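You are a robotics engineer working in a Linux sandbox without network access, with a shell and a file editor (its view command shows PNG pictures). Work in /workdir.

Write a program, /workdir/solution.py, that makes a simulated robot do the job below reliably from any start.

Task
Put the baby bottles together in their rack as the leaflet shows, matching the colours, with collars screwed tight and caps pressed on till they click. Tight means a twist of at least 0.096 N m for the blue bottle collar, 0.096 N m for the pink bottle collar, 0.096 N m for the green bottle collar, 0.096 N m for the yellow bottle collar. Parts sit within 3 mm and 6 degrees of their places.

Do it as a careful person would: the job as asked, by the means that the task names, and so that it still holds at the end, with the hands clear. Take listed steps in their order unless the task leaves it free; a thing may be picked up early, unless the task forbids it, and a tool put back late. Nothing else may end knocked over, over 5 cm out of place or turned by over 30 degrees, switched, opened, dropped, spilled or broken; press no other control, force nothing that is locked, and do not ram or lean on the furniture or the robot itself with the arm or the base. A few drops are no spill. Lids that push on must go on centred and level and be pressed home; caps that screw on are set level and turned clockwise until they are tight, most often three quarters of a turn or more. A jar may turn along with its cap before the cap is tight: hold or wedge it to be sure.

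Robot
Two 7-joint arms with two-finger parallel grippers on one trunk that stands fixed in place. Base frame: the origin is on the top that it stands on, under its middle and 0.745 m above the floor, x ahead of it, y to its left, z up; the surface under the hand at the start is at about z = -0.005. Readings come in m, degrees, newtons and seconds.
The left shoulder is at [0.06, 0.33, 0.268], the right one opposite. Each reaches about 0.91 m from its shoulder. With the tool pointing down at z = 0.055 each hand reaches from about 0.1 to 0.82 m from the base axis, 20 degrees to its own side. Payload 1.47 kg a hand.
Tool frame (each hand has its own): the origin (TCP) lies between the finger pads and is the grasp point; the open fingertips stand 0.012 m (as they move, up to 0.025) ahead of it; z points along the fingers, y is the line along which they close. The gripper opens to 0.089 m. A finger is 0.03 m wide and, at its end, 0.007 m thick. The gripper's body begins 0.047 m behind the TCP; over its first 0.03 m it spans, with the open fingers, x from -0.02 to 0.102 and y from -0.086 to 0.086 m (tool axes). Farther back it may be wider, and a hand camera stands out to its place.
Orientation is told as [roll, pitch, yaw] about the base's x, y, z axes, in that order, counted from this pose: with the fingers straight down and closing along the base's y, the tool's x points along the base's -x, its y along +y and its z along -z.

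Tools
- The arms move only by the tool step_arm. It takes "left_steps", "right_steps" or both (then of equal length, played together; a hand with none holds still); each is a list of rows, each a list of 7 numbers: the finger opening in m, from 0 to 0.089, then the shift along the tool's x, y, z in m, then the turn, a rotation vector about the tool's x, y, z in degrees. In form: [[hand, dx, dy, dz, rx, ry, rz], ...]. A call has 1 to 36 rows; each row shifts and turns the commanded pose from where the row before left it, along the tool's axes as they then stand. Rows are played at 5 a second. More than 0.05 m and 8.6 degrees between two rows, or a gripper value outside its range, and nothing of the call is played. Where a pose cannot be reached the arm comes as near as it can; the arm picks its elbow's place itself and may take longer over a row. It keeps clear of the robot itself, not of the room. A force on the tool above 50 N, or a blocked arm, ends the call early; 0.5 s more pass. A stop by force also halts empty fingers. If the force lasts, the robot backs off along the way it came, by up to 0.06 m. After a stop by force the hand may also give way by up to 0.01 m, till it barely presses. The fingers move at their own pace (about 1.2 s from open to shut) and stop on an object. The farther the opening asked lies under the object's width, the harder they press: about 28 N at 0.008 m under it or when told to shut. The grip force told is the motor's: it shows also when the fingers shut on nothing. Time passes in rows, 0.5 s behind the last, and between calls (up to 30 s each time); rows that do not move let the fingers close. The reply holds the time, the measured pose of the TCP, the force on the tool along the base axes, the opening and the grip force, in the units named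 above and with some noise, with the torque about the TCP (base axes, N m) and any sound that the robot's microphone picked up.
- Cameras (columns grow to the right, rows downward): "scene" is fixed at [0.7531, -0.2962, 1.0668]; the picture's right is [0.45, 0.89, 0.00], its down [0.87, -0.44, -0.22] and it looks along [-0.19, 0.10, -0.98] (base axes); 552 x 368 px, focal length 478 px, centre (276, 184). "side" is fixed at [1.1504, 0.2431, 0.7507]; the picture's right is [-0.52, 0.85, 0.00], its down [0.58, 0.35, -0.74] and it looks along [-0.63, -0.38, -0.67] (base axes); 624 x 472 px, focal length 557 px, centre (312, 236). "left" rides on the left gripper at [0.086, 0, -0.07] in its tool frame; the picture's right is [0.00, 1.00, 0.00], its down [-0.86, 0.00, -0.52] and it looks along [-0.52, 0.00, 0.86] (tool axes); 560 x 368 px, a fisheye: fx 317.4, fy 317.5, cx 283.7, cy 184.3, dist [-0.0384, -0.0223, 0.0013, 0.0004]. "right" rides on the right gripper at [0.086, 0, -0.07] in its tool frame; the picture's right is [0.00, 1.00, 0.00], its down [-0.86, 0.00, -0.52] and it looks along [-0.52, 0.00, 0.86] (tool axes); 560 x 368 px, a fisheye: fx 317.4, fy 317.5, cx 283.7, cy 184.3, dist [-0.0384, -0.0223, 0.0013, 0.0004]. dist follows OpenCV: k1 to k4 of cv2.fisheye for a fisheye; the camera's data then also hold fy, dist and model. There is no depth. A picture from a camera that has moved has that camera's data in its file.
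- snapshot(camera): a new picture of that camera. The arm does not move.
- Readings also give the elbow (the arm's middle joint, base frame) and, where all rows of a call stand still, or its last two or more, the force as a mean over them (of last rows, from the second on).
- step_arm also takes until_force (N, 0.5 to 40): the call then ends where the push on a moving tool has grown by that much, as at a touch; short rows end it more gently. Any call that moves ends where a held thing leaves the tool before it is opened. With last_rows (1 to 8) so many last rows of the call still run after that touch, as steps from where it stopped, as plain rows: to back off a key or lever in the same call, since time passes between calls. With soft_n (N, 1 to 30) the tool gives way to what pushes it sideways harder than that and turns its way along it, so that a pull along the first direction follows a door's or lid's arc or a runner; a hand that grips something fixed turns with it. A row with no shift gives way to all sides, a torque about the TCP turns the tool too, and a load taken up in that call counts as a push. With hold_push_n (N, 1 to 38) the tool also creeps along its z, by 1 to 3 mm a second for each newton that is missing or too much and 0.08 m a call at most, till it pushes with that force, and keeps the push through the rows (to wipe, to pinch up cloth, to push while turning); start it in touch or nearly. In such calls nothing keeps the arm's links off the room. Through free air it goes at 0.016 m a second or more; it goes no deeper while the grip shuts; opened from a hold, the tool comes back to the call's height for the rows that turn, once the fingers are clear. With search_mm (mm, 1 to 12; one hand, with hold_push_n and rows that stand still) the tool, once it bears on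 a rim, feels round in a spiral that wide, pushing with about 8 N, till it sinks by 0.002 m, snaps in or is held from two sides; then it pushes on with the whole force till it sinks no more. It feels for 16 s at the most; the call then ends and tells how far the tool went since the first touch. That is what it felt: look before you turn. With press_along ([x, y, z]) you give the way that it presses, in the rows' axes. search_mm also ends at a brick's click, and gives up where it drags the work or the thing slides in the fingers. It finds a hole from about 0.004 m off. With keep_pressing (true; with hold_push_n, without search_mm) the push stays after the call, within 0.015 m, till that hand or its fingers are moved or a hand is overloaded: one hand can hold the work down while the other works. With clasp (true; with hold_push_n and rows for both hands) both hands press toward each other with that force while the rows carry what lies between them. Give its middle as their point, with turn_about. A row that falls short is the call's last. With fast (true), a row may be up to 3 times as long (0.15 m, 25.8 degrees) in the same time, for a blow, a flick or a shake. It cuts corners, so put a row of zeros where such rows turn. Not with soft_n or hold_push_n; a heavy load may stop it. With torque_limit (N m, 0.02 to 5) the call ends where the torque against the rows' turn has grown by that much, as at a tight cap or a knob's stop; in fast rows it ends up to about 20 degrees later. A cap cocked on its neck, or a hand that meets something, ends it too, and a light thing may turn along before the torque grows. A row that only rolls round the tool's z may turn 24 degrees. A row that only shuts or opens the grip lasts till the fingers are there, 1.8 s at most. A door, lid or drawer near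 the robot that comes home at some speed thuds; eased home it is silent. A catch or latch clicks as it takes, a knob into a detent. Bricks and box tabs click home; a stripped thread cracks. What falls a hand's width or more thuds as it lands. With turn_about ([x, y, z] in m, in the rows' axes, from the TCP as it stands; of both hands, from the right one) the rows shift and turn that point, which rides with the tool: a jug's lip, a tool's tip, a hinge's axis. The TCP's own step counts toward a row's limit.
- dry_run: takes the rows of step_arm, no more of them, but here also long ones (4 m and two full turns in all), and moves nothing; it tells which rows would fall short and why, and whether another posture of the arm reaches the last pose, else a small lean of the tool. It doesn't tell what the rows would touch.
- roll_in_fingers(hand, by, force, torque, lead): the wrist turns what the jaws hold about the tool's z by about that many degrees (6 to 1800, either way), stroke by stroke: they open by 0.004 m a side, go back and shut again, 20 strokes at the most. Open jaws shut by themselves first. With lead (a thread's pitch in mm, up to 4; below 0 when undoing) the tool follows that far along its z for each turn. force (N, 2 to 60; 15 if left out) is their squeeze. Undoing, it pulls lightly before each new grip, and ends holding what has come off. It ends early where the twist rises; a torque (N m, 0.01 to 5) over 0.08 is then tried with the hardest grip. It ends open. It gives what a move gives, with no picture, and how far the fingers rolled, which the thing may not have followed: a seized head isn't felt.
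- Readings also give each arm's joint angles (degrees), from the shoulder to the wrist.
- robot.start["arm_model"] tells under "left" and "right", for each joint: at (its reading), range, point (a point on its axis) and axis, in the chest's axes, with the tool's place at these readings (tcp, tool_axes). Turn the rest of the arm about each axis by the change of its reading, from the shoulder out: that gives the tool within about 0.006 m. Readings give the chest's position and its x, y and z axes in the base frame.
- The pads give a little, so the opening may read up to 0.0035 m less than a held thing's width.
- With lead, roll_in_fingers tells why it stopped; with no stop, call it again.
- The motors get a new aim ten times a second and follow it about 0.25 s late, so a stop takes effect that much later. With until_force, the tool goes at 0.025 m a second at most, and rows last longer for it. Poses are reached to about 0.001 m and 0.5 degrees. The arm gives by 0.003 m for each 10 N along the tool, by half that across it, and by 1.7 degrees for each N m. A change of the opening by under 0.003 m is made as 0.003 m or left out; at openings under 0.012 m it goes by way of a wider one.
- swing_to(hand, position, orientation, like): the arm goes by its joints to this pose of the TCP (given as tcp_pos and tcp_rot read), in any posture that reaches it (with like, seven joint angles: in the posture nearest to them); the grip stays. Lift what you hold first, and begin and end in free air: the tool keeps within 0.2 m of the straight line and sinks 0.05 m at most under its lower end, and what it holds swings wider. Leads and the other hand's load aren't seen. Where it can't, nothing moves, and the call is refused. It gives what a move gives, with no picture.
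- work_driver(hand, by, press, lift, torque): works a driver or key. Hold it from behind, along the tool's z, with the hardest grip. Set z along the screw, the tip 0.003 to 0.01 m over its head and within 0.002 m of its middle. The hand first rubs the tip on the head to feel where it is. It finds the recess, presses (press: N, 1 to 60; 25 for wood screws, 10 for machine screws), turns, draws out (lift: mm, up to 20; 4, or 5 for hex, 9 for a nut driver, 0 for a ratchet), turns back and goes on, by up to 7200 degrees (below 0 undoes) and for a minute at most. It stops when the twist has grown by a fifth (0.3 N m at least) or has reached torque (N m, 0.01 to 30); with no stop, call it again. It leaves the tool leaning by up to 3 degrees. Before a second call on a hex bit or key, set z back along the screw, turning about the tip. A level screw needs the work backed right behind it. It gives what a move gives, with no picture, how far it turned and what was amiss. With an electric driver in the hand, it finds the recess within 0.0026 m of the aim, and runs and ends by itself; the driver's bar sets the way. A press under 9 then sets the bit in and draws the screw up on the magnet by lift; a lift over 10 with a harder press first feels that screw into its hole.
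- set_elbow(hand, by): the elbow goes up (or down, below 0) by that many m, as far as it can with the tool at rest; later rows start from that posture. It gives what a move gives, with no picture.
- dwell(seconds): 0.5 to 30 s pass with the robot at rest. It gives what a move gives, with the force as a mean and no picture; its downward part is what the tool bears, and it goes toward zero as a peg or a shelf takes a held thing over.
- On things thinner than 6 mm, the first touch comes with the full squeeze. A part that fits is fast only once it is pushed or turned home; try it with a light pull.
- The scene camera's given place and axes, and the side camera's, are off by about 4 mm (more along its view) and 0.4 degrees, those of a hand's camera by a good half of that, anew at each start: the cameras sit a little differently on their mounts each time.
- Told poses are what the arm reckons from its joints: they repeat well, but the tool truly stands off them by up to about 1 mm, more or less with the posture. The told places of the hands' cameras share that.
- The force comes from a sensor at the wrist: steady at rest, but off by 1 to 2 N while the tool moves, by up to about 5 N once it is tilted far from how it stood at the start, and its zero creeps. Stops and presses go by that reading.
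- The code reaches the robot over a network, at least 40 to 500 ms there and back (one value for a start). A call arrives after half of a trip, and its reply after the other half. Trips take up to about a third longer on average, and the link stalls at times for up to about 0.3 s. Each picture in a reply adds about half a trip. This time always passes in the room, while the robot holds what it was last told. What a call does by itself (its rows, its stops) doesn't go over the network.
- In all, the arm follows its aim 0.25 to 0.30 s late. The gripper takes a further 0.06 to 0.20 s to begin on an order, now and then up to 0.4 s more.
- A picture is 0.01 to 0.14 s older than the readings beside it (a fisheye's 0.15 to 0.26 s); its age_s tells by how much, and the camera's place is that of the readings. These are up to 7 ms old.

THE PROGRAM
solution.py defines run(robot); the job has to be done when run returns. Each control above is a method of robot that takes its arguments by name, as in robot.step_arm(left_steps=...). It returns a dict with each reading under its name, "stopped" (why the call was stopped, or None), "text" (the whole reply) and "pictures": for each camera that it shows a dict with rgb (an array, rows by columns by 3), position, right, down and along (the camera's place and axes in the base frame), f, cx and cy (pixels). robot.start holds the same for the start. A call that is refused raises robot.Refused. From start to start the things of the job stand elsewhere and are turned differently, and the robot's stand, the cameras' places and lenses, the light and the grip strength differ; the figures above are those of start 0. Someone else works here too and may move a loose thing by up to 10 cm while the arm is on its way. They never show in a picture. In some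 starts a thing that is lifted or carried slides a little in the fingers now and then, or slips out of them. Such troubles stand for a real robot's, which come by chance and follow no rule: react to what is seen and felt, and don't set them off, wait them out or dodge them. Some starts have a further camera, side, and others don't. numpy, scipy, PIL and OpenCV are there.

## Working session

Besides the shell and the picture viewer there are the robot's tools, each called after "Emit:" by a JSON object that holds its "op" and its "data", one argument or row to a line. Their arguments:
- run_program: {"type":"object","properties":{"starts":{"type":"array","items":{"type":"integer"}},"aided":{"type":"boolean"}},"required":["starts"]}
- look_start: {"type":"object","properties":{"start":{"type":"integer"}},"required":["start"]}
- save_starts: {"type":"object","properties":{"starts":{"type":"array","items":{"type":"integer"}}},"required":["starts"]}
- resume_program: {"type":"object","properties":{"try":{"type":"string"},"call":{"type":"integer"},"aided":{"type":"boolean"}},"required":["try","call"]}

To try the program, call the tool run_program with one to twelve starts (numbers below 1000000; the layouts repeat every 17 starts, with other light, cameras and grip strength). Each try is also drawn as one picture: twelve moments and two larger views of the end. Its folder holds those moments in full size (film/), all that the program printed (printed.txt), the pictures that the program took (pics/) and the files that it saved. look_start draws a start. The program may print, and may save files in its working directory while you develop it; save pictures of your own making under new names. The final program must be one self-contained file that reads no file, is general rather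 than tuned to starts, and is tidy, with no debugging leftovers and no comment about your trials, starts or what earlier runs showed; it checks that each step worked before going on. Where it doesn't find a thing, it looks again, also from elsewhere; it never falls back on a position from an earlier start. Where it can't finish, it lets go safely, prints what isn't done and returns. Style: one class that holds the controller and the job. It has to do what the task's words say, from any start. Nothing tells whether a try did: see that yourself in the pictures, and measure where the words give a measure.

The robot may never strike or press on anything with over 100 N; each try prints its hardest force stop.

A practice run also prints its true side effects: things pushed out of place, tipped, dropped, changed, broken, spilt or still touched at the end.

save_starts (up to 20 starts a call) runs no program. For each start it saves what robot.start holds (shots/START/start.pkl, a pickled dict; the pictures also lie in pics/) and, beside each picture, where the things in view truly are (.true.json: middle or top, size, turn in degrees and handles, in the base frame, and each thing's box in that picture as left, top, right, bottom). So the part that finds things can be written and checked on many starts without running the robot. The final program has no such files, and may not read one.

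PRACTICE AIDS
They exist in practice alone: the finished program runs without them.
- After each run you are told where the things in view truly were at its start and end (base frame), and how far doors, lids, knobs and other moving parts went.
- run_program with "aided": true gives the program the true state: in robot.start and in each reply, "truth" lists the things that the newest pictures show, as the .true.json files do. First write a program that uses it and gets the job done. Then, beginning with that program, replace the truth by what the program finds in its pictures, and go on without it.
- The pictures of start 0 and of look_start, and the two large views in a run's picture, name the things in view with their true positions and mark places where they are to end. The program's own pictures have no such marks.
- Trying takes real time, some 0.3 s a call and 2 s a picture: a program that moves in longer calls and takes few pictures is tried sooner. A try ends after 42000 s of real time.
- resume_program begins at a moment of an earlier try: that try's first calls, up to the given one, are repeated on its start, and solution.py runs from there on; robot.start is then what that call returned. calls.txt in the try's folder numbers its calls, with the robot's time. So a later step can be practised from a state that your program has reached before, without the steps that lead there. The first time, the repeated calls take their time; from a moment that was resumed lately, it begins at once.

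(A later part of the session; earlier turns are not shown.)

```bash
cd /workdir && cat dev/src/a_geo.py dev/src/d_arm.py
```

```text
"""Assembles four baby bottles in their rack: bottles, teats, collars, then caps.

Things are found by fitting their outlines to the hand cameras' pictures. A pose is a record with a `place` and a
matrix of `axes`; a part's place is the middle of its foot. Lengths are in m and angles in degrees.
"""
from collections import Counter
from types import SimpleNamespace as Record

import cv2
import numpy as np
from scipy.spatial.distance import cdist
from scipy.spatial.transform import Rotation

X, Y, Z = np.eye(3)
BASE = Record(place=np.zeros(3), axes=np.eye(3))
TOOL_DOWN = np.diag([-1.0, 1.0, -1.0])
SIDES = {"left": 1, "right": -1}
OPEN = 0.089
CAMERA_IN_TOOL = np.array([0.086, 0.0, -0.07])

# The rack's holes from the robot's right to its left, as the leaflet shows them.
COLOURS = ("blue", "pink", "green", "yellow")
RACK_OUTLINE = ((-0.036, 0.042), (-0.1575, 0.1575))
RACK_HEIGHT = 0.026
HOLE_PITCH = 0.078
HOLE_RADIUS = 0.026
HOLE_DEPTH = 0.021
MAT_THICKNESS = 0.009

# Outlines of the parts as (radius, height over the foot).
PROFILES = {
    "bottle": np.array([(22.5, 0), (25, 3), (25, 72), (18, 83), (18, 99)]) / 1000,
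    "teat": np.array([(12.5, 0), (13, 4.9), (17.75, 4.91), (17.75, 6.2), (13, 6.21), (13, 14), (11.8, 19.3),
                      (9.5, 23.5), (5, 27), (5.5, 36), (4.8, 40), (3, 42)]) / 1000,
    "collar": np.array([(23.1, 0), (23.1, 12.8), (20, 12.81), (20, 19)]) / 1000,
    "cap": np.array([(23, 0), (22.3, 20), (21.3, 30), (19.3, 38), (10, 41.7), (1, 42)]) / 1000,
}
BAND = (0.0595, 0.072)
NECK_BORE = 0.0147
COLLAR_BORE = 0.0137
SKIRT_BORES = {"collar": 0.0185, "cap": 0.0207}  # Their inner radii at the foot.


def unit(vectors):
    return vectors / np.maximum(np.linalg.norm(vectors, axis=-1, keepdims=True), 1e-12)


def turn(degrees):
    """The rotation matrix of a rotation vector given in degrees."""
    return Rotation.from_rotvec(degrees, degrees=True).as_matrix()


def turn_vector(matrix):
    return Rotation.from_matrix(matrix).as_rotvec(degrees=True)


def angle_between(a, b):
    return np.degrees(np.arccos(np.clip(np.sum(unit(a) * unit(b), axis=-1), -1, 1)))


def axes_along(axis):
    """The smallest rotation that takes z to this axis."""
    hinge = np.cross(Z, axis)
    return turn((unit(hinge) if np.linalg.norm(hinge) > 1e-9 else X) * angle_between(Z, axis))


def to_base(frame, points):
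    return frame.place + points @ frame.axes.T


def to_local(frame, points):
    return (points - frame.place) @ frame.axes


def changed(record, **fields):
    return Record(**{**vars(record), **fields})


def shifted(pose, shift):
    return changed(pose, place=pose.place + shift)


def absolute(frame, pose):
    return changed(pose, place=to_base(frame, pose.place), axes=frame.axes @ pose.axes)


def relative(frame, pose):
    return changed(pose, place=to_local(frame, pose.place), axes=frame.axes.T @ pose.axes)


def select(poses, index):
    return Record(place=poses.place[index], axes=poses.axes[index])


def tool_axes(yaw, pitch=0.0):
    """The axes of a tool that points down, turned by the yaw; the pitch lifts its camera's side."""
    return turn(np.multiply.outer(yaw, Z)) @ TOOL_DOWN @ turn(np.multiply.outer(pitch, Y))


def fingertip(opening):
    """How far the fingertips stand ahead of the TCP; they swing on links 55 mm long."""
    return np.sqrt(0.055 ** 2 - (opening / 2 - 0.009) ** 2) - 0.030


def grid(*axes):
    return np.stack(np.meshgrid(*axes, indexing="ij"), axis=-1).reshape(-1, len(axes))


def finger_blocks(opening):
    """Both fingers as boxes in the tool frame, each given by its x, y and z limits."""
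    tip, inner = fingertip(opening), opening / 2
    steps = ((0.015, 0.0, 0.007, 0.0, 0.022), (0.016, 0.0, 0.012, 0.020, 0.045), (0.017, 0.004, 0.020, 0.038, 0.085),
             (0.012, 0.018, 0.035, 0.048, 0.085))
    return [((-half, half), sorted((side * (inner + near), side * (inner + far))), (tip - back, tip - front))
            for side in (1, -1) for half, near, far, front, back in steps]


def project(view, points):
    local = to_local(view, points)
    radius = np.maximum(np.hypot(local[..., 0], local[..., 1]), 1e-12)
    angle = np.arctan2(radius, local[..., 2])
    bounded = np.minimum(angle, 1.3)
    bent = angle * np.polyval([*view.distortion[::-1], 1], bounded ** 2)
    return local[..., :2] * (bent / radius)[..., None] * view.focal + view.centre


def camera_rays(view, pixels):
    """Unit rays through these pixels, in the camera's own axes."""
    flat = (pixels - view.centre) / view.focal
    bent = np.maximum(np.linalg.norm(flat, axis=-1), 1e-12)
    angle = bent
    for _ in range(8):
        angle = bent / np.polyval([*view.distortion[::-1], 1], np.minimum(angle, 1.3) ** 2)
    return np.concatenate([flat * (np.sin(angle) / bent)[..., None], np.cos(angle)[..., None]], axis=-1)


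def sample(image, pixels):
    """Reads an image at a two-dimensional array of pixel positions; outside it is zero."""
    return cv2.remap(image, pixels.astype(np.float32), None, cv2.INTER_LINEAR)


def mount(view, error):
    """Corrects a view's told place by the camera's mounting error (shift in m, turn in degrees)."""
    view.place = view.told_place + view.told_axes @ error[:3]
    view.axes = view.told_axes @ turn(error[3:])


def make_view(picture, hand, tool, opening):
    """A hand camera's picture with its geometry and a mask of what the fingers leave free."""
    axes = np.array([picture["right"], picture["down"], picture["along"]]).T
    view = Record(hand=hand, told_place=np.array(picture["position"]), told_axes=Rotation.from_matrix(axes).as_matrix(),
                  focal=np.array([picture["f"], picture["fy"]]), centre=np.array([picture["cx"], picture["cy"]]),
                  distortion=list(picture["dist"]), tints={}, white=np.ones(3, np.float32),
                  rgb=cv2.GaussianBlur(np.asarray(picture["rgb"], np.float32), (0, 0), 0.6))
    mount(view, np.zeros(6))
    view.fingers = [to_base(tool, grid(*(np.linspace(*span, 3) for span in block))) for block in finger_blocks(opening)]
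    mask_fingers(view, 9)
    return view


def mask_fingers(view, margin):
    view.free = uncovered(view, view.fingers, margin)


def uncovered(view, clouds, margin):
    """A mask of what these clouds of points leave free in a view, less a margin in pixels."""
    free = np.ones(view.rgb.shape[:2], np.uint8)
    for cloud in clouds:
        if (ahead := to_local(view, cloud)[:, 2] > 0).any():
            cv2.fillConvexPoly(free, cv2.convexHull(project(view, cloud[ahead]).round().astype(np.int32)), 0)
    return cv2.erode(free, np.ones((2 * margin + 1,) * 2)).astype(np.float32)


def arm_pose(arm, angles):
    """The tool's poses and the joints' points and axes, for rows of joint angles."""
    axes, shift, joints, hinges = np.tile(np.eye(3), (len(angles), 1, 1)), arm.chest, [], []
    for point, axis, change in zip(arm.point, unit(arm.axis), (angles - arm.at).T):
        joints.append(shift + axes @ point)
        hinges.append(axes @ axis)
        axes = axes @ turn(np.outer(change, axis))
        shift = joints[-1] - axes @ point
    return Record(place=shift + axes @ arm.tcp, axes=axes @ arm.tool_axes.T,
                  joints=np.stack(joints, axis=1), hinges=np.stack(hinges, axis=1))


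# Joint angles between which the arm works well, with its elbow up and clear of its limits.
EASY_ANGLES = np.array([(-120, 120), (-60, 95), (-100, 1), (38, 174), (-125, 125), (-70, 150), (-165, 165)])


def joint_angles(arm, poses):
    """The joint angles for rows of tool poses, and which of the poses they reach.

    The third joint turns only by what the shoulder may not.
    """
    offsets = poses.place - arm.shoulder
    angles = np.tile([0.0, 10, 0, 100, 0, 70, 0], (len(offsets), 1))
    angles[:, 0] = -arm.side * np.degrees(np.arctan2(offsets[:, 1], offsets[:, 0]))
    for _ in range(25):
        heading = angles[:, 0] + angles[:, 2]
        angles[:, 0], angles[:, 2] = np.maximum(heading, arm.least_turn), np.minimum(heading - arm.least_turn, 0)
        now = arm_pose(arm, angles)
        miss = np.hstack([poses.place - now.place, 0.3 * (poses.axes - now.axes)[:, :, 2]])
        jacobian = np.dstack([np.cross(now.hinges, now.place[:, None] - now.joints),
                              0.3 * np.cross(now.hinges, now.axes[:, None, :, 2])])
        jacobian[heading < arm.least_turn, 0] = jacobian[heading >= arm.least_turn, 2] = jacobian[:, 6] = 0
        normal = jacobian @ jacobian.swapaxes(1, 2) + 1e-4 * np.eye(7)
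        step = np.linalg.solve(normal, jacobian @ miss[..., None])[..., 0]
        angles += np.degrees(step) / np.maximum(np.abs(step).max(axis=1, keepdims=True) / 0.3, 1)
    angles[:, 6] = np.sum(turn_vector(poses.axes @ now.axes.swapaxes(1, 2)) * now.hinges[:, 6], axis=1)
    easy = ((angles > EASY_ANGLES[:, 0]) & (angles < EASY_ANGLES[:, 1])).all(axis=1)
    own_side = np.minimum(arm.side * now.place[:, 1], arm.side * now.joints[:, 5, 1]) > -0.22
    return angles, easy & own_side & (np.linalg.norm(miss, axis=1) < 0.001)


def arm_balls(arm, poses):
    """Balls that cover the arm's links: their middles for each pose, and their radii."""
    shoulder, upper, elbow, wrist = poses.joints[:, [1, 2, 3, 5]].swapaxes(0, 1)
    inward, along = -arm.side * poses.hinges[:, 1], unit(upper - shoulder)
    middles = [shoulder + length * along + (0.08 - 0.3 * length) * inward for length in np.linspace(0, 0.125, 6)]
    middles += [(elbow + wrist) / 2, (elbow + 3 * wrist) / 4, wrist]
    return np.stack(middles, axis=1), np.array([0.06] * 6 + [0.085, 0.075, 0.085])


def least_turn(arm, leaflet):
    """How far the shoulder may turn outward before it sweeps into the leaflet."""
    tight = [t for t in range(-90, 41) if link_room(arm, np.array([(t, 20, 0, 0, 0, 0, 0)]), leaflet) < 0.014]
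    return max(tight, default=-90)


# The palm, the wrist, the box at the palm's back, the camera's stalk and the camera, each with a margin.
HAND_BLOCKS = [((-0.041, 0.041), (-0.058, 0.058), (-0.150, -0.066)),
               ((-0.048, 0.048), (-0.048, 0.048), (-0.290, -0.150)),
               ((-0.064, -0.03), (-0.025, 0.025), (-0.128, -0.078)),
               ((0.03, 0.09), (-0.012, 0.012), (-0.108, -0.072)),
               ((0.066, 0.117), (-0.020, 0.020), (-0.106, -0.057))]


def hand_blocks(opening):
    links = ((-0.02, 0.02), (-opening / 2 - 0.042, opening / 2 + 0.042), (-0.09, -0.047))
    return np.array([*finger_blocks(opening), links, *HAND_BLOCKS])


COLUMN_RADIUS = 0.065
AMPLE = 0.018  # Room in m beyond which more makes no difference.


def block_room(poses, blocks, points):
    """How near these points come to blocks that ride on the tool through rows of poses."""
    low, high = blocks[..., 0], blocks[..., 1]
    local = (points - poses.place[:, None]) @ poses.axes
    local = local[((local > low.min(axis=0) - AMPLE) & (local < high.max(axis=0) + AMPLE)).all(axis=-1), None]
    return np.linalg.norm(local - np.clip(local, low, high), axis=-1).min(initial=AMPLE)


def floor_room(poses, blocks, mat):
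    """How far the blocks stay above the mat and the table, for each of the poses."""
    corners = poses.place[:, None] + np.vstack([grid(*block) for block in blocks]) @ poses.axes.swapaxes(1, 2)
    return (corners[..., 2] - floor_height(mat, corners, 0.003)).min(axis=1)


def link_room(arm, angles, points):
    """How near the arm's links come to those of the points that are not on its own column."""
    middles, radii = arm_balls(arm, arm_pose(arm, angles))
    points = points[np.linalg.norm((points - arm.shoulder)[:, :2], axis=1) > COLUMN_RADIUS + 0.001]
    return (cdist(middles.reshape(-1, 3), points).min(axis=1).reshape(-1, len(radii)) - radii).min()


# The ways to hold each part: the pads' place over its foot and its distance from the pads' edges, the part's width
# there, the opening that grips it, and whether it can be put in its place when held so.
GRIPS = {"bottle": [Record(height=0.062, inset=0.011, width=0.050, squeeze=0.040, fits=True),
                    Record(height=0.030, inset=0.011, width=0.050, squeeze=0.040, fits=False)],
         "teat": [Record(height=0.0140, inset=0.005, width=0.026, squeeze=0.015, fits=True),
                  Record(height=0.0055, inset=0.005, width=0.036, squeeze=0.026, fits=False)],
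         "collar": [Record(height=0.0085, inset=0.005, width=0.047, squeeze=0.035, fits=True)],
         "cap": [Record(height=0.018, inset=0.008, width=0.046, squeeze=0.038, fits=True)]}
MOST_SLANT = 63  # How far the tool may point away from straight down, in degrees.
MOST_TO_LAY = 130  # A part that is gripped at more of an angle to its axis cannot be laid on its side.
SLACK = 0.022  # By so much the fingers open wider than the part.
# A part that is let go with less tilt than this comes to stand on its foot.
RIGHTING = {"bottle": 3, "teat": 30, "collar": 45, "cap": 25}


def grasps(part, grip, mat, skew):
    """Tool poses that take a part by its sides, their lean from its axis, and how awkward each is.

    With a skew, the closing fingers are to turn the part on the spot by so many degrees.
    """
    spins, leans, corners = grid(np.arange(0, 360, 15), np.arange(-180, 180, 7.5), (0, -1, 1)).T
    axis = turn(Z * skew) @ part.axes[:, 2]
    part = changed(part, place=to_base(part, Z * grip.height) - axis * grip.height, axes=axes_along(axis))
    axes = axes_along(axis) @ tool_axes(spins + np.degrees(np.arctan2(axis[1], axis[0])), leans)
    pads = np.outer(corners * (0.015 - grip.inset), X) + Z * (fingertip(grip.width) - grip.inset)
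    poses = Record(place=to_base(part, Z * grip.height) - np.einsum("nij,nj->ni", axes, pads), axes=axes)
    fingers = finger_blocks(grip.width) + finger_blocks(grip.width + SLACK)
    lifts = np.maximum(0.0015 - floor_room(poses, fingers, mat), 0)
    poses = shifted(poses, np.outer(lifts, Z))
    slants = angle_between(axes[:, :, 2], -Z)
    costs = (np.abs(leans) + 1.5 * np.maximum(slants - 45, 0) + 30 * np.abs(axes[:, 2, 1])
             + 4 * np.abs(corners) + 5000 * lifts)
    usable = (slants < MOST_SLANT - 1) & (lifts < 0.003)
    blocks, own = hand_blocks(grip.width + 0.003), surface(part)
    usable[usable] = [block_room(select(poses, [i]), blocks, own) > 0.001 for i in np.flatnonzero(usable)]
    return select(poses, usable), np.abs(leans[usable]), costs[usable]


def holding(held, target, axes):
    """The tool's pose, near these axes, that stands the held part upright with its foot on the target."""
    axes = axes_along(axes @ held.axes[:, 2]).T @ axes
    return Record(place=target - axes @ held.place, axes=axes)


def in_fingers(part, grip):
    """A part's pose in the tool frame once the closing fingers have centred it and squared it to their pads."""
    axes = axes_along(unit(part.axes[:, 2] * (1, 0, 1)))
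    pads = to_base(part, Z * grip.height) * (1, 0, 1)
    return changed(part, place=pads - axes[:, 2] * grip.height, axes=axes, grip=grip)


def let_go(part, mat):
    """How a part comes to rest when it is let go on the mat."""
    if angle_between(part.axes[:, 2], Z) > RIGHTING[part.kind] + 5:
        return part
    return changed(part, place=np.append(part.place[:2], mat.place[2]), axes=np.eye(3))
```

```bash
cd /workdir && sed -n 1,380p dev/src/e_job.py
```

```text
STEPS = [(kind, colour) for kind in PROFILES for colour in COLOURS]
# Heights of the parts' feet over the foot of their bottle: where they are set down, and where they end.
SET_DOWN = {"bottle": 0.0, "teat": 0.0945, "collar": 0.095, "cap": 0.103}
HOME = {"bottle": 0.0, "teat": 0.0945, "collar": 0.089, "cap": 0.102}
# How far a part that was set down may seem to lean, and the hand that sets it down, in degrees.
MOST_TILT = {"bottle": 6, "teat": 9, "collar": 8, "cap": 16}
MOST_LEAN = 31
RING_GRIP = 0.0368  # The TCP's height over a collar's foot when the fingertips rest on the step under its upper ring.
TIGHT = 0.16  # N m; a margin over the 0.096 that is asked for.
TRIES = 6
STILL = np.zeros(6)

# Places for the left camera, mirrored for the right one: x and y from the rack, z, and the tool's yaw and pitch.
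OVERVIEWS = (((0, 0.3, 0.42, 180, 10), (0.14, 0.3, 0.4, 180, 31), (0.14, 0.1, 0.4, 180, 31), (0, 0.1, 0.42, 180, 10)),
             ((-0.15, 0.4, 0.36, 250, 10), (0.2, 0.36, 0.3, 190, 31), (0.04, 0.2, 0.3, 180, 15),
              (0.2, 0.18, 0.3, 170, 31), (0.15, 0.02, 0.3, 150, 31), (-0.07, 0.06, 0.33, 180, 5)))
RACK_VIEWS = ((0, 0.2, 0.25, 260, -10), (0.1, 0.03, 0.26, 180, 0), (0, -0.14, 0.26, 80, 0))


class BottleAssembly:
    """Drives one arm at a time through the job. A step that goes wrong raises RuntimeError and is tried anew."""

    def __init__(self, robot):
        self.robot = robot
        self.troubles = RuntimeError, robot.Refused
        self.readings = robot.start
        self.arms = {}
        chest = np.array(robot.start["chest position"])
        for hand, side in SIDES.items():
            model = {name: np.array(value) for name, value in robot.start["arm_model"][hand].items()}
            self.arms[hand] = Record(**model, side=side, chest=chest, shoulder=chest + model["point"][0], least_turn=25,
                                     mounting=np.zeros(6), white=np.ones(3, np.float32))
        self.hand = "left"
        self.opening = OPEN
        self.held = None
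        self.clicked = self.disturbed = False
        self.unloaded = 0.0
        self.rack = self.mat = None
        self.leaflet = np.empty((0, 3))
        self.loose = []
        self.placed, self.done = set(), set()
        self.mishaps = Counter()
        self.random = np.random.default_rng(0)

    # The job

    def run(self):
        try:
            self.prepare()
            while step := self.next_step():
                self.attempt(*step)
            self.park()
        except self.troubles as mishap:
            print(f"Stopped: {mishap}.")
        undone = [f"{kind} for the {colour} place" for kind, colour in STEPS if (kind, colour) not in self.done]
        print("Not done: " + ", ".join(undone) + "." if undone else "All four bottles are put together.")

    def next_step(self):
        """The leaflet's first open step; one that keeps failing waits for the others, which may make room for it."""
        due = {colour: (kind, colour) for kind, colour in reversed(STEPS) if (kind, colour) not in self.done}
        steps = [step for step in STEPS if step in due.values() and self.mishaps[step] < TRIES]
        return min(steps, key=lambda step: self.mishaps[step] >= TRIES - 2, default=None)

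    def attempt(self, kind, colour):
        """One try at a step. After a mishap all is looked at anew, also the teats that no collar holds yet."""
        try:
            if self.disturbed:
                self.survey()
            self.assemble(kind, colour)
            self.done.add((kind, colour))
            self.disturbed = False
        except self.troubles as mishap:
            print(f"The {kind} for the {colour} place: {mishap}.")
            self.mishaps[kind, colour] += 1
            self.done -= {("teat", other) for other in COLOURS if ("collar", other) not in self.placed}
            self.disturbed = True
            self.free_hand(self.seat(kind, colour))

    def assemble(self, kind, colour):
        self.clicked = False
        if (kind, colour) not in self.placed:
            self.bring(kind, colour)
        part = self.examine(kind, colour)
        if kind == "collar":
            self.screw(part, self.seat(kind, colour))
        elif kind == "cap":
            self.press(part)

    def bring(self, kind, colour):
        """Takes a part to its place, by way of the mat if it has to be gripped anew."""
        seat = self.seat(kind, colour)
        for _ in range(7):
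            plan = self.choose(seat, self.mishaps[kind, colour])
            if not self.pick(plan):
                continue
            if plan.direct and (way := self.plan_seating(kind, colour)):
                return self.put_in(kind, colour, way)
            self.put_aside(seat)
            self.survey()
        raise RuntimeError("found no grip that fits its place")

    def free_hand(self, seat):
        """Leaves the hand empty and above everything; what cannot be put aside is set down where it is."""
        for patient in (True, True, True, False, False):
            try:
                if not self.held:
                    self.grip(min(max(self.opening, self.reading("width") + 0.012), OPEN))
                    self.withdraw()
                elif patient:
                    self.withdraw()
                    self.put_aside(seat)
                else:
                    self.move(shifted(self.tool, Z * (self.mat.place - self.tool.place)), until_force=4)
                    self.release(SLACK)
                return
            except self.troubles as mishap:
                print(f"Freeing the hand: {mishap}.")

    # Picking and placing

    def pick(self, plan):
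        """Takes a part and lifts it, unless it turns out not to lie as the plan has it; tells which."""
        self.use(plan.hand)
        self.grip(plan.grip.width + SLACK)
        self.travel(plan.hover)
        part, views, others = plan.part, [], self.parts(plan.part)
        for gap in (0.06, 0.0, 0.0):
            views.append(self.look())
            part = self.follow(part, views, others)
            shift = to_base(part, Z * plan.grip.height) - to_base(plan.part, Z * plan.grip.height)
            if np.linalg.norm(shift) > 0.006 or angle_between(part.axes[:, 2], plan.part.axes[:, 2]) > 9:
                vars(plan.part).update(vars(part), views=views + part.views)
                self.move(changed(self.tool, place=plan.hover.place))
                return False
            if np.linalg.norm(plan.pose.place + shift - self.tool.place) > 0.002:
                self.approach(shifted(plan.pose, shift + plan.up * gap))
        self.grip(plan.grip.squeeze)
        self.loose = [other for other in self.loose if other is not plan.part]
        self.held = in_fingers(relative(self.tool, part), plan.grip)
        self.move(shifted(self.tool, plan.up * 0.02), 0.007)
        self.move(changed(self.tool, place=self.plan_lift(plan).hover.place))
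        return True

    def put_in(self, kind, colour, way):
        self.travel(way.hover)
        entry = HOLE_DEPTH + 0.008 if kind == "bottle" else 0.013
        for _ in range(3):
            self.approach(shifted(self.take_aim(kind, colour), Z * 0.065))
            pose = self.take_aim(kind, colour)
            self.move(shifted(pose, Z * 0.05))
            if not self.move(shifted(pose, Z * entry), until_force=5):
                self.touch(shifted(pose, -Z * 0.004))
            if self.tool.place[2] - pose.place[2] > 0.003:
                self.play([STILL] * 3, hold_push_n=5, search_mm=3, press_along=(-self.tool.axes[2]).tolist())
                self.ease()
            if self.tool.place[2] - pose.place[2] < 0.004:
                self.placed.add((kind, colour))
                return self.release(0.012)
            self.move(shifted(self.tool, Z * 0.08))
        raise RuntimeError("it does not go into its place")

    def take_aim(self, kind, colour):
        """Sees how the part sits in the fingers and where its place is, and gives the tool's pose to set it down."""
        view = self.look()
        self.see_held(view)
        if angle_between(self.held.axes[:, 2], self.tool.axes[2]) > 20:
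            raise RuntimeError("it turned in the fingers")
        return holding(self.held, self.see_place(colour, [view]) + Z * SET_DOWN[kind], self.tool.axes)

    def put_aside(self, seat):
        """Sets the held part on a free spot of the mat, as near upright as the grip allows."""
        self.see_held(self.look())
        way = self.plan_aside(seat)
        self.travel(way.hover)
        if not self.move(shifted(way.pose, Z * 0.02), until_force=6):
            self.touch(shifted(way.pose, -Z * 0.005))
        self.loose.append(let_go(absolute(self.tool, self.held), self.mat))
        self.release(SLACK)

    def release(self, slack):
        width, self.held = self.held.grip.width, None
        self.grip(width + slack)
        self.move(shifted(self.tool, Z * 0.03), 0.01)
        self.withdraw()

    # Screwing and pressing

    def screw(self, collar, seat):
        """Runs the collar down by its upper ring and tightens it; one that binds too high is backed off first."""
        for _ in range(10):
            height = collar.place[2]
            binds = self.twist(collar, 288, 24, 8) > 0.04 or collar.place[2] > height - 0.001
            if binds and self.tighten(collar):
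                if collar.place[2] < seat.place[2] + 0.0025:
                    self.grip(0.056)
                    return self.withdraw()
                self.twist(collar, -288, -12, 18)
        raise RuntimeError("the collar does not come tight")

    def tighten(self, collar):
        """Tells whether the collar takes the full torque; where the bottle turns along, it is pressed down harder."""
        for force in (23, 30, 38):
            torque = self.twist(collar, 60, 3, force)
            if not 0.06 < torque < 0.85 * TIGHT:
                return torque > 0.06
        return False

    def grip_ring(self, collar, wound):
        """Grips the collar's upper ring, with the wrist wound back from its middle by so many degrees."""
        self.grip(0.054)
        back = self.reading("joint angles")[6] * self.arm.side - wound
        self.play(np.tile(np.r_[0, 0, -0.004, 0, 0, back] / 14, (14, 1)))
        if self.reading("joint angles")[0] < self.arm.least_turn - 8:  # The shoulder has crept toward the leaflet.
            self.withdraw()
            self.travel(self.tool)
        upright = axes_along(-self.tool.axes[:, 2]).T @ self.tool.axes
        for height in RING_GRIP + np.array([0, 0.003, -0.003]):
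            self.approach(Record(place=collar.place + Z * (height + 0.004), axes=upright))
            self.approach(Record(place=collar.place + Z * height, axes=upright))
            self.grip(0.03)
            if abs(self.reading("width") - 0.040) < 0.003:
                return
            self.grip(0.054)
        raise RuntimeError("the fingers miss the collar's ring")

    def twist(self, collar, degrees, pace, force):
        """Turns the collar by one stroke under a push, notes how it sinks, and gives the torque that it took."""
        self.grip_ring(collar, degrees / 2)
        self.push(5, force)
        zero = self.reading("torque")[2]
        stopped = self.play([np.r_[STILL[:5], pace]] * int(degrees / pace), hold_push_n=force, torque_limit=TIGHT)
        torque = TIGHT if stopped and "torque" in self.readings["stopped"] else self.reading("torque")[2] - zero
        self.ease()
        collar.place = np.append(collar.place[:2], self.tool.place[2] - RING_GRIP)
        return torque

    def press(self, cap):
        """Presses on the cap's top with shut fingers until it clicks."""
        top = changed(self.tool, place=middle(cap) + Z * (0.021 + fingertip(0)))
        self.move(shifted(top, Z * 0.02))
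        self.grip(0)
        self.move(shifted(top, Z * 0.008))
        if not self.touch(shifted(top, -Z * 0.006)):
            raise RuntimeError("the fingers do not meet the cap")
        for force in (24, 31, 38):
            self.push(8, force)
            if self.clicked:
                break
        self.ease()
        self.withdraw()
        if not self.clicked:
            raise RuntimeError("the cap does not click")

    # Looking

    def prepare(self):
        """Finds the rack, the leaflet and the mat, measures how the cameras are mounted, and finds the parts."""
        for self.hand in SIDES:
            self.move(shifted(self.tool, Z * max(0.34 - self.tool.place[2], 0)))
        self.use("left")
        views = []
        for x, y in ((0.46, 0.05), (0.5, -0.12), (0.5, 0.22), (0.62, 0.05)):
            self.travel(Record(place=np.array([x - 0.04, y, 0.33]), axes=tool_axes(180, 28)))
            views.append(self.look())
            rack = fit(find_rack(views, 0.03), views, (0.02, 0.02, 0.02, 0, 0, 5), (10, 6, 4, 2, 2))
            if rack.score > LIKELY and len(views) > 1:
                break
        else:
            raise RuntimeError("the rack is not to be seen")
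        self.rack, self.arm.white[:] = rack, white_of(rack, views)
        self.see_surroundings(views)
        views, racks = [], []
        for hand, arm in self.arms.items():
            own = self.look_from(hand, RACK_VIEWS[::-1] + OVERVIEWS[0][::-1])
            racks.append(fit(rack, own, (0.02, 0.02, 0.02, 0, 0, 5), (14, 10, 7, 5, 3, 2, 2, 2), mounting=arm.mounting))
            arm.white[:] = white_of(racks[-1], own)
            for view in own:
                mask_fingers(view, 2)
            views += own
        self.rack = changed(racks[0], place=np.mean([rack.place for rack in racks], axis=0))
        self.see_surroundings(views)
        self.survey(views)

    def see_surroundings(self, views):
        self.mat, self.leaflet = find_mat(views, self.rack), find_leaflet(views, self.rack)
        for arm in self.arms.values():
            arm.least_turn = least_turn(arm, self.leaflet)

    def survey(self, views=()):
        """Finds the rack and all loose parts anew, looking from further places if one is missing."""
        for places in OVERVIEWS:
            if places is not OVERVIEWS[0] or not views:
                views = [*views, self.look()]
                for hand in sorted(SIDES, key=lambda hand: hand != self.hand):
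                    views = [*views, *self.look_from(hand, places)]
            guesses = (self.rack, (4, 3, 2, 2)), (find_rack(views, self.rack.place[2]), (12, 8, 5, 3, 2, 2))
            placed = self.seated(COLOURS)
            self.rack = likeliest(fit(guess, views, (0.01, 0.01, 0, 0, 0, 3), reaches, self.loose, riders=placed)
                                  for guess, reaches in guesses)
            if self.find_parts(views):
                return

    def find_parts(self, views):
        """Lists the loose parts, the surest first so that none is taken for another, and tells if all are there."""
        earlier, self.loose = self.loose, []
        placed, seats = self.parts(), [self.seat(*step) for step in STEPS if step not in self.placed]
        seats.sort(key=lambda seat: ("cap", "collar", "bottle", "teat").index(seat.kind))
        for least in (SURE, LIKELY):
            for seat in seats:
                guesses = [part for part in earlier if (part.kind, part.colour) == (seat.kind, seat.colour)]
                part = search(seat, views, self.mat, self.leaflet, self.loose, placed, guesses)
                seat.score = part.score
                if part.score > least:
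                    self.loose.append(settle(part, views, self.mat, self.parts()))
            seats = sorted((seat for seat in seats if seat.score <= least), key=lambda seat: -seat.score)
        return not seats

    def look_from(self, hand, places):
        """Takes a picture from as near to each of these places as the arm can safely get."""
        self.use(hand)
        self.grip(OPEN)
        side, views = self.arm.side, []
        changes = grid((0, -0.05, 0.05, 0.1), (0, -0.06, 0.06, 0.12, 0.2), (0, 0.05), (0, -25, 25), (0, -15, 15))
        for place in places:
            x, y, z, yaws, pitches = (place + changes).T
            axes = self.rack.axes @ tool_axes(side * yaws, pitches)
            cameras = to_base(self.rack, np.stack([x, side * y, z - RACK_HEIGHT], axis=1))
            costs = np.abs(changes) @ (300, 300, 300, 0.6, 1)
            poses = Record(place=cameras - axes @ CAMERA_IN_TOOL, axes=axes)
            if way := self.plan(hand, poses, costs, hand_blocks(OPEN)):
                self.travel(way.pose)
                views.append(self.look())
        return views

    def look(self):
        self.call("dwell", seconds=0.5)
        self.unloaded = self.reading("contact_force")[2]
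        picture = self.robot.snapshot(camera=self.hand)["pictures"][self.hand]
        view = make_view(picture, self.hand, self.tool, self.reading("width"))
        view.white = self.arm.white
        if self.arm.mounting.any():
            mount(view, self.arm.mounting)
            mask_fingers(view, 3)
        return view

    def follow(self, part, views, others):
        """Refines a part's pose as the hand nears it, and makes sure that it is still there."""
        latest = fit(part, views[-1:], SLIDING, (8, 5, 3, 2, 2), others)
        if latest.score < GONE[part.kind] or np.linalg.norm(latest.place - part.place) > 0.01:
            raise RuntimeError("it is no longer where it was")
        every = part.views[:4] + views[-2:]
        part = fit(part, every, (0.003, 0.003, 0.003, 5, 5, 5), (8, 5, 3, 2, 2), others)
        return fit(settle(part, every, self.mat, others), views, SLIDING, (6, 4, 2, 2), others)

    def see_held(self, view):
        """Notes how the part sits in the fingers if it clearly slid down or turned there."""
        closing, across = self.tool.axes[:, 1], self.held.axes[1]
        down = unit(closing * closing[2] - Z)
        axes = np.stack([np.cross(closing, down), closing, down], axis=1)
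        squeezed = max(1 - self.reading("width") / self.held.grip.width, 0)
        part = changed(absolute(self.tool, self.held), squash=np.eye(3) - squeezed * np.outer(across, across))
        pads = Record(place=to_base(part, Z * part.grip.height), axes=np.eye(3))

        def scored(guess):
            return changed(guess, score=fit(guess, [view], (0.0005, 0.0005, 0.0005, 0, 0, 0), (3, 2, 2)).score)

        def trial(slide, swing):
            guess = absolute(Record(place=pads.place + down * slide, axes=turn(closing * swing)), relative(pads, part))
            return scored(fit(guess, [view], (0, 0.001, 0.003, 0, 3 * bool(swing), 0), (12, 8, 5, 3, 2), axes=axes))

        score, slides = scored(part).score, np.arange(0, PROFILES[part.kind][-1, 1] / 3, 0.004)
        for enough, changes in ((SURE, grid(slides, [0])), (LIKELY, grid(slides[:3:2], np.arange(-36, 37, 8)))):
            if score < enough:
                slid = likeliest(trial(*change) for change in changes)
                if slid.score > score + 0.15:
                    self.held = changed(relative(self.tool, slid), squash=np.eye(3))
                score = max(score, slid.score)
```

```bash
cd /workdir && sed -n 381,700p dev/src/e_job.py
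```

```text
    def see_place(self, colour, views):
        """Makes sure that the rack is where it was, and gives the place of the foot of this colour's bottle."""
        placed = self.seated(COLOURS)
        rack = fit(self.rack, views, (0.002, 0.002, 0, 0, 0, 1), (6, 4, 2, 2), self.parts(*placed), riders=placed)
        if rack.score < GONE["rack"]:
            raise RuntimeError("the rack is no longer where it was")
        self.rack = rack
        if not (stack := self.seated([colour])):
            return self.seat("bottle", colour).place
        bottle = fit(stack[0], views, (0.001, 0.001, 0, 0, 0, 0), (4, 3, 2, 2), self.parts(*stack), riders=stack[1:])
        if bottle.score < GONE["bottle"]:
            if ("collar", colour) not in self.done:
                self.placed -= {(kind, colour) for kind in PROFILES}
                self.done &= self.placed
            raise RuntimeError("the bottle is no longer where it was")
        return bottle.place

    def examine(self, kind, colour):
        """Looks at a placed part from two sides, and takes it for loose again unless it sits right."""
        foot, views = self.seat("bottle", colour).place, []
        if self.reach(self.hand, foot) > 0.62:
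            self.use(min(SIDES, key=lambda hand: self.reach(hand, foot)))
        sides = self.rack.axes @ tool_axes(np.array([100, 260]))
        for axes in sorted(sides, key=lambda axes: -np.sum(axes * self.tool.axes)):
            self.travel(Record(place=foot + Z * 0.195, axes=axes))
            views.append(self.look())
        foot, seat = self.see_place(colour, views), self.seat(kind, colour)
        guess = changed(seat, place=foot + Z * (SET_DOWN[kind] + HOME[kind]) / 2)
        part = fit(guess, views, (0.005, 0.005, 0.005, 5, 5, 5), (12, 8, 5, 3, 2, 2), self.parts(seat))
        place = guess.place + middle(part) - middle(guess)
        astray = np.linalg.norm((place - foot)[:2]) > 0.005 or place[2] > foot[2] + SET_DOWN[kind] + 0.0035
        if part.score < 0.35 or astray or angle_between(part.axes[:, 2], Z) > MOST_TILT[kind]:
            self.placed.remove((kind, colour))
            self.loose.append(part)
            raise RuntimeError("it does not sit right")
        return changed(seat, place=place)

    # What is where

    def seat(self, kind, colour):
        """A part as it is to end."""
        place = to_base(self.rack, hole_offset(colour) + Z * (HOME[kind] - HOLE_DEPTH))
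        return Record(kind=kind, colour="tan" if kind == "teat" else colour, place=place, axes=np.eye(3))

    def seated(self, colours):
        return [self.seat(kind, colour) for kind in PROFILES for colour in colours if (kind, colour) in self.placed]

    def parts(self, *but):
        """All parts, loose, placed or held, but for those that are given."""
        parts = self.loose + self.seated(COLOURS) + ([absolute(self.tool, self.held)] if self.held else [])
        return [part for part in parts if not any(np.array_equal(part.place, other.place) for other in but)]

    def obstacles(self, *but):
        """Points over all that the hand must keep off."""
        but = [absolute(self.tool, self.held)] if self.held else but
        clouds = [self.leaflet] + [surface(part) for part in self.parts(*but)]
        for arm in self.arms.values():
            clouds += [arm.shoulder + circle(24) * COLUMN_RADIUS - Z * drop for drop in np.arange(0.1, 0.27, 0.02)]
        if self.rack:
            clouds.append(to_base(self.rack, grid(*(np.arange(*span, 0.006) for span in RACK_OUTLINE), [0])))
        return np.vstack(clouds)

    def blocks(self):
        """Boxes in the tool frame around what the hand holds and around the hand."""
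        loads = [np.quantile(surface(self.held), (0, 1), axis=0).T] if self.held else []
        return np.array([*loads, *hand_blocks(self.held.grip.width if self.held else self.opening)])

    def ceiling(self):
        """The height above which a part can be carried anywhere."""
        return self.mat.place[2] + (0.14 if all(kind == "bottle" for kind, _ in self.placed) else 0.175)

    def reach(self, hand, place):
        return np.linalg.norm((place - self.arms[hand].shoulder)[..., :2], axis=-1)

    def outward(self, pose):
        return unit((pose.place - self.arm.shoulder) * (1, 1, 0))

    # Planning

    def plan(self, hand, poses, costs, blocks, ups=Z, rise=0.0, but=(), least_room=0.003):
        """The best of these poses for the hand to come down to along `ups`, from `rise` higher, if any will do."""
        arm, obstacles = self.arms[hand], self.obstacles(*but)
        ups = np.broadcast_to(ups, poses.place.shape)
        hovers = shifted(poses, ups * rise / ups[:, 2:])
        (low, reached), (high, above) = joint_angles(arm, poses), joint_angles(arm, hovers)
        body_clear = floor_room(poses, blocks[-1 - len(HAND_BLOCKS):], self.mat) > 0.005
        usable = reached & above & body_clear & (np.abs(low - high).max(axis=1) < 70)
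        costs = costs + np.abs(low[:, 6]) / 40 + np.maximum(np.abs(low[:, 4]) - 60, 0) / 4
        best = None
        for i in np.flatnonzero(usable)[np.argsort(costs[usable])]:
            if best and costs[i] >= best.cost:
                break
            way = Record(place=np.linspace(poses.place[i], hovers.place[i], int(rise / 0.02) + 1), axes=poses.axes[i])
            near = obstacles[np.linalg.norm(obstacles - poses.place[i], axis=1) < 0.4]
            room = min(block_room(way, blocks, near), link_room(arm, np.array([low[i], high[i]]), obstacles))
            cost = costs[i] + 60 * (1 - room / AMPLE) ** 3
            if room > least_room and (not best or cost < best.cost):
                best = Record(hand=hand, pose=select(poses, i), hover=select(hovers, i), up=ups[i],
                              cost=cost, index=i, room=room)
        return best

    def plan_grasp(self, part, seat, mishaps=0, skew=0):
        """The best way to take a part that is bound for this seat; after mishaps others get a chance."""
        plans = []
        doubtful = angle_between(part.axes[:, 2], Z) > 3 and (part.kind == "teat" or mishaps > 0 or skew != 0)
        for grip in GRIPS[part.kind]:
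            poses, leans, costs = grasps(part, grip, self.mat, skew)
            if not len(costs):
                continue
            costs += (leans - 40) * (leans > MOST_SLANT + RIGHTING[part.kind]) + 100 * (leans > MOST_TO_LAY)
            costs += self.random.uniform(0, 8 * mishaps, len(costs))
            closing = poses.axes[:, :, 1]
            ups = unit(unit(Z - closing * closing[:, 2:]) - poses.axes[:, :, 2])
            rise = max(self.ceiling() - surface(part)[:, 2].min(), 0.07)
            blocks = np.vstack([finger_blocks(grip.width), hand_blocks(grip.width + SLACK)])
            for hand in SIDES:
                in_reach = self.reach(hand, seat.place) < 0.66 + 0.003 * leans
                direct = in_reach & (leans < MOST_LEAN) & (grip.fits and not doubtful)
                extra = 60 * ~direct + 10 * (not grip.fits) + 2 * (hand != self.hand)
                if way := self.plan(hand, poses, costs + extra, blocks, ups, rise, [part]):
                    plans.append(changed(way, part=part, grip=grip, direct=direct[way.index]))
        return min(plans, key=lambda plan: plan.cost, default=None)

    def choose(self, seat, mishaps):
        """A way to take a loose part that belongs on this seat, or else one that is in the way."""
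        wanted = [part for part in self.loose if (part.kind, part.colour) == (seat.kind, seat.colour)]
        if not wanted:
            raise RuntimeError("it is not to be seen")
        wanted.sort(key=lambda part: (middle(part)[2] < self.mat.place[2] + 0.09, part.place[1]))
        on_seat = [part for part in self.loose if inside(seat.kind, to_local(seat, surface(part)), 0.003).any()]
        firsts = on_seat or wanted
        gaps = [np.linalg.norm(middle(part) - middle(firsts[0])) for part in self.loose]
        neighbours = [self.loose[i] for i in np.argsort(gaps)[1:] if gaps[i] < 0.12]
        for parts, skew in ((firsts, 0), (firsts, 25), (firsts, -25), (neighbours, 0)):
            for part in parts:
                if plan := self.plan_grasp(part, seat, mishaps, skew):
                    return changed(plan, direct=plan.direct and any(part is other for other in wanted))
        raise RuntimeError("there is no room to grip it")

    def plan_lift(self, descent):
        """A way up that draws the held part in from the table's edges, or else back along the hand's descent."""
        slopes = grid(*[np.linspace(-0.9, 0.9, 7)] * 2, [1])
        rise = descent.hover.place[2] - self.tool.place[2]
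        x, y, _ = to_local(self.mat, middle(absolute(self.tool, self.held)) + slopes * rise).T
        (_, front), (right, left) = self.mat.limits
        costs = sum(3000 * np.maximum(0.12 - gap, 0) ** 2 for gap in (front - x, y - right, left - y))
        poses = Record(place=self.tool.place + 0 * slopes, axes=np.tile(self.tool.axes, (len(slopes), 1, 1)))
        costs += 4 * np.linalg.norm(slopes[:, :2], axis=1)
        return self.plan(self.hand, poses, costs, self.blocks(), slopes, rise, least_room=0.012) or descent

    def plan_seating(self, kind, colour):
        axes = turn(np.outer(np.arange(0, 360, 10), Z)) @ holding(self.held, np.zeros(3), self.tool.axes).axes
        target = self.seat("bottle", colour).place + Z * SET_DOWN[kind]
        poses = Record(place=target - axes @ self.held.place, axes=axes)
        costs = 6 * np.abs(axes[:, :, 1] @ self.rack.axes[:, 1])
        blocks = hand_blocks(self.held.grip.width + 0.012)
        return self.plan(self.hand, poses, costs, blocks, rise=max(self.ceiling() - target[2], 0.075))

    def plan_aside(self, seat):
        """A way to stand the held part on the mat, or else to lay it down, so that the next grip is a better one."""
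        held, spots = self.held, self.free_spots(seat)
        indices, yaws, tilts = grid(range(len(spots)), range(0, 360, 15), [*range(-45, 46, 5), -90, 90, -120, 120]).T
        pitches = np.degrees(np.arctan2(held.axes[0, 2], -held.axes[2, 2])) + tilts
        standing = np.abs(tilts) <= RIGHTING[held.kind]
        axes = tool_axes(yaws, pitches)
        places = spots[indices] - axes @ middle(held)
        places[:, 2] = self.mat.place[2] - (axes[:, 2] @ surface(held).T).min(axis=1)
        slants = angle_between(axes[:, :, 2], -Z)
        costs = 4 * indices + np.abs(tilts) * np.where(standing, 1, 5) + 1.5 * np.maximum(slants - 45, 0)
        left, ways = (slants < MOST_SLANT) & (standing | (np.abs(tilts) >= 90)), []
        while len(ways) < 16 and left.any():
            way = self.plan(self.hand, Record(place=places[left], axes=axes[left]), costs[left],
                            hand_blocks(held.grip.width + SLACK), rise=self.ceiling() - self.mat.place[2])
            if not way:
                break
            after = self.plan_grasp(let_go(absolute(way.pose, held), self.mat), seat)
            if after and after.direct and after.room > 0.008:
                return way
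            ways.append(changed(way, cost=way.cost + (after.cost if after else 500)))
            best = np.flatnonzero(left)[way.index]
            left &= (indices != indices[best]) | (np.cos(np.radians(yaws - yaws[best])) < 0.8) & ~standing[best]
        if not ways:
            raise RuntimeError("there is no room to set it down")
        return min(ways, key=lambda way: way.cost)

    def free_spots(self, seat):
        """Spots on the mat that this hand and the one nearest the seat can reach, the roomiest and handiest first."""
        taker = min(SIDES, key=lambda hand: self.reach(hand, seat.place))
        spans = [np.arange(low + 0.04, high - 0.035, 0.015) for low, high in self.mat.limits]
        spots = to_base(self.mat, grid(*spans, [0]))
        free = cdist(spots[:, :2], self.obstacles()[:, :2]).min(axis=1)
        costs = (2000 * np.maximum(0.075 - free, 0) + 100 * np.abs(self.reach(taker, spots) - 0.5)
                 + 1000 * np.maximum(np.maximum(self.reach(self.hand, spots), self.reach(taker, spots)) - 0.66, 0))
        chosen = []
        for i in np.argsort(costs):
            if free[i] > 0.04 and all(np.linalg.norm(spots[i] - spots[j]) > 0.05 for j in chosen):
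                chosen.append(i)
        return spots[chosen[:8]]

    # Moving

    @property
    def arm(self):
        return self.arms[self.hand]

    @property
    def tool(self):
        axes = Rotation.from_euler("xyz", self.reading("tcp_rot"), degrees=True).as_matrix() @ TOOL_DOWN
        return Record(place=self.reading("tcp_pos"), axes=axes)

    def reading(self, name):
        return np.array(self.readings[f"{self.hand}_{name}"])

    def call(self, control, **arguments):
        """Runs one of the robot's controls, makes sure that a held part still is, and tells whether it was stopped."""
        self.readings = getattr(self.robot, control)(**arguments)
        self.clicked |= "snap" in self.readings["text"].partition("heard:")[2]
        if self.held and self.reading("width") < self.held.grip.squeeze + 0.0015:
            self.held = None
            raise RuntimeError("it slipped out of the fingers")
        return bool(self.readings["stopped"])

    def play(self, rows, **options):
        steps = [[float(self.opening), *map(float, row)] for row in rows]
        return self.call("step_arm", **{f"{self.hand}_steps": steps}, **options)

    def grip(self, opening):
        if opening != self.opening:
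            self.opening = opening
            self.play([STILL])

    def move(self, pose, step=0.03, **options):
        """Moves the tool straight to a pose, and tells whether it was stopped on the way."""
        goal = relative(self.tool, pose)
        spin = turn_vector(goal.axes)
        count = min(int(max(np.linalg.norm(goal.place) / step, np.linalg.norm(spin) / 8)) + 1, 34)
        rows = [np.r_[goal.place @ turn(spin * row / count), spin] / count for row in range(count)]
        return self.play(rows + [STILL] * 2, **options)

    def approach(self, pose):
        if self.move(pose, until_force=7):
            raise RuntimeError("the hand met something on its way")

    def touch(self, pose):
        return self.move(pose, 0.0015, until_force=3.5)

    def push(self, rows, force):
        self.play([STILL] * rows, hold_push_n=force, press_along=(-self.give() @ self.tool.axes).tolist())

    def give(self):
        """The way in which the arm gives under a straight push down: up, and somewhat away from the shoulder."""
        return unit(Z + 0.3 * self.outward(self.tool))

    def ease(self):
        """Backs off until the hand bears no more."""
        for _ in range(6):
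            force = self.reading("contact_force")[2] - self.unloaded
            if force < 2:
                return
            self.move(shifted(self.tool, self.give() * 0.00055 * force), 0.004)

    def withdraw(self):
        """Lifts the hand, with what it holds, above everything."""
        lowest = surface(absolute(self.tool, self.held))[:, 2].min() if self.held else self.tool.place[2] - 0.025
        up = unit(3 * Z - self.tool.axes[:, 2])
        if lowest < self.ceiling():
            self.move(shifted(self.tool, up * (self.ceiling() - lowest) / up[2]))

    def travel(self, goal):
        """Swings the arm to a pose in free air, by way of points higher up and further out if need be."""
        arm, obstacles, blocks = self.arm, self.obstacles(), self.blocks()
        detours = [[shifted(end, away) for end in ends] for away in ((0, 0, 0.05), (0.06, 0, 0.05), (0.03, 0, 0.13))
                   for ends in ([goal], [self.tool], [self.tool, goal])]
        best = Record(room=-1)
        for route in ([*stops, goal] for stops in [[], *detours]):
            poses = Record(place=np.array([pose.place for pose in route]), axes=np.array([pose.axes for pose in route]))
            angles, reached = joint_angles(arm, poses)
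            if reached[:-1].all():
                starts = [self.reading("joint angles"), *angles[:-1]]
                path = np.linspace(starts, angles, 16, axis=1).reshape(-1, 7)[1:-1]
                room = min(block_room(arm_pose(arm, path), blocks, obstacles), link_room(arm, path, obstacles))
                if room > best.room + 0.002:
                    best = Record(room=room, route=route, angles=angles)
                if room > 0.8 * AMPLE:
                    break
        for pose, angles in zip(best.route, best.angles):
            if self.swing(pose, angles):
                raise RuntimeError("the arm was stopped on its way")

    def swing(self, pose, angles):
        """Goes to a pose by the joints, or in straight pieces along that way, and tells whether it was stopped.

        A swing that ends with the upper arm upright misses the shoulder's angle, so near the leaflet it ends further
        out and a straight move does the rest.
        """
        if abs(angles[1]) < 10 and angles[0] < self.arm.least_turn + 12:
            further = shifted(pose, self.outward(pose) * 0.004 * (20 - angles[1]))
            return self.swing(further, joint_angles(self.arm, select(further, None))[0][0]) or self.move(pose)
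        orientation = Rotation.from_matrix(pose.axes @ TOOL_DOWN).as_euler("xyz", degrees=True)
        try:
            return self.call("swing_to", hand=self.hand, position=pose.place.tolist(), orientation=orientation.tolist(),
                             like=angles.tolist())
        except self.robot.Refused:
            path = arm_pose(self.arm, np.linspace(self.reading("joint angles"), angles, 6))
            return any(self.move(stop) for stop in [*(select(path, i) for i in range(1, 5)), pose])

    def park(self):
        self.grip(OPEN)
        side = self.arm.side
        self.travel(Record(place=np.array([0.36, side * 0.52, 0.35]), axes=tool_axes(180 + side * 20)))

    def use(self, hand):
        if hand != self.hand:
            self.park()
            self.hand = hand


def run(robot):
    BottleAssembly(robot).run()
```

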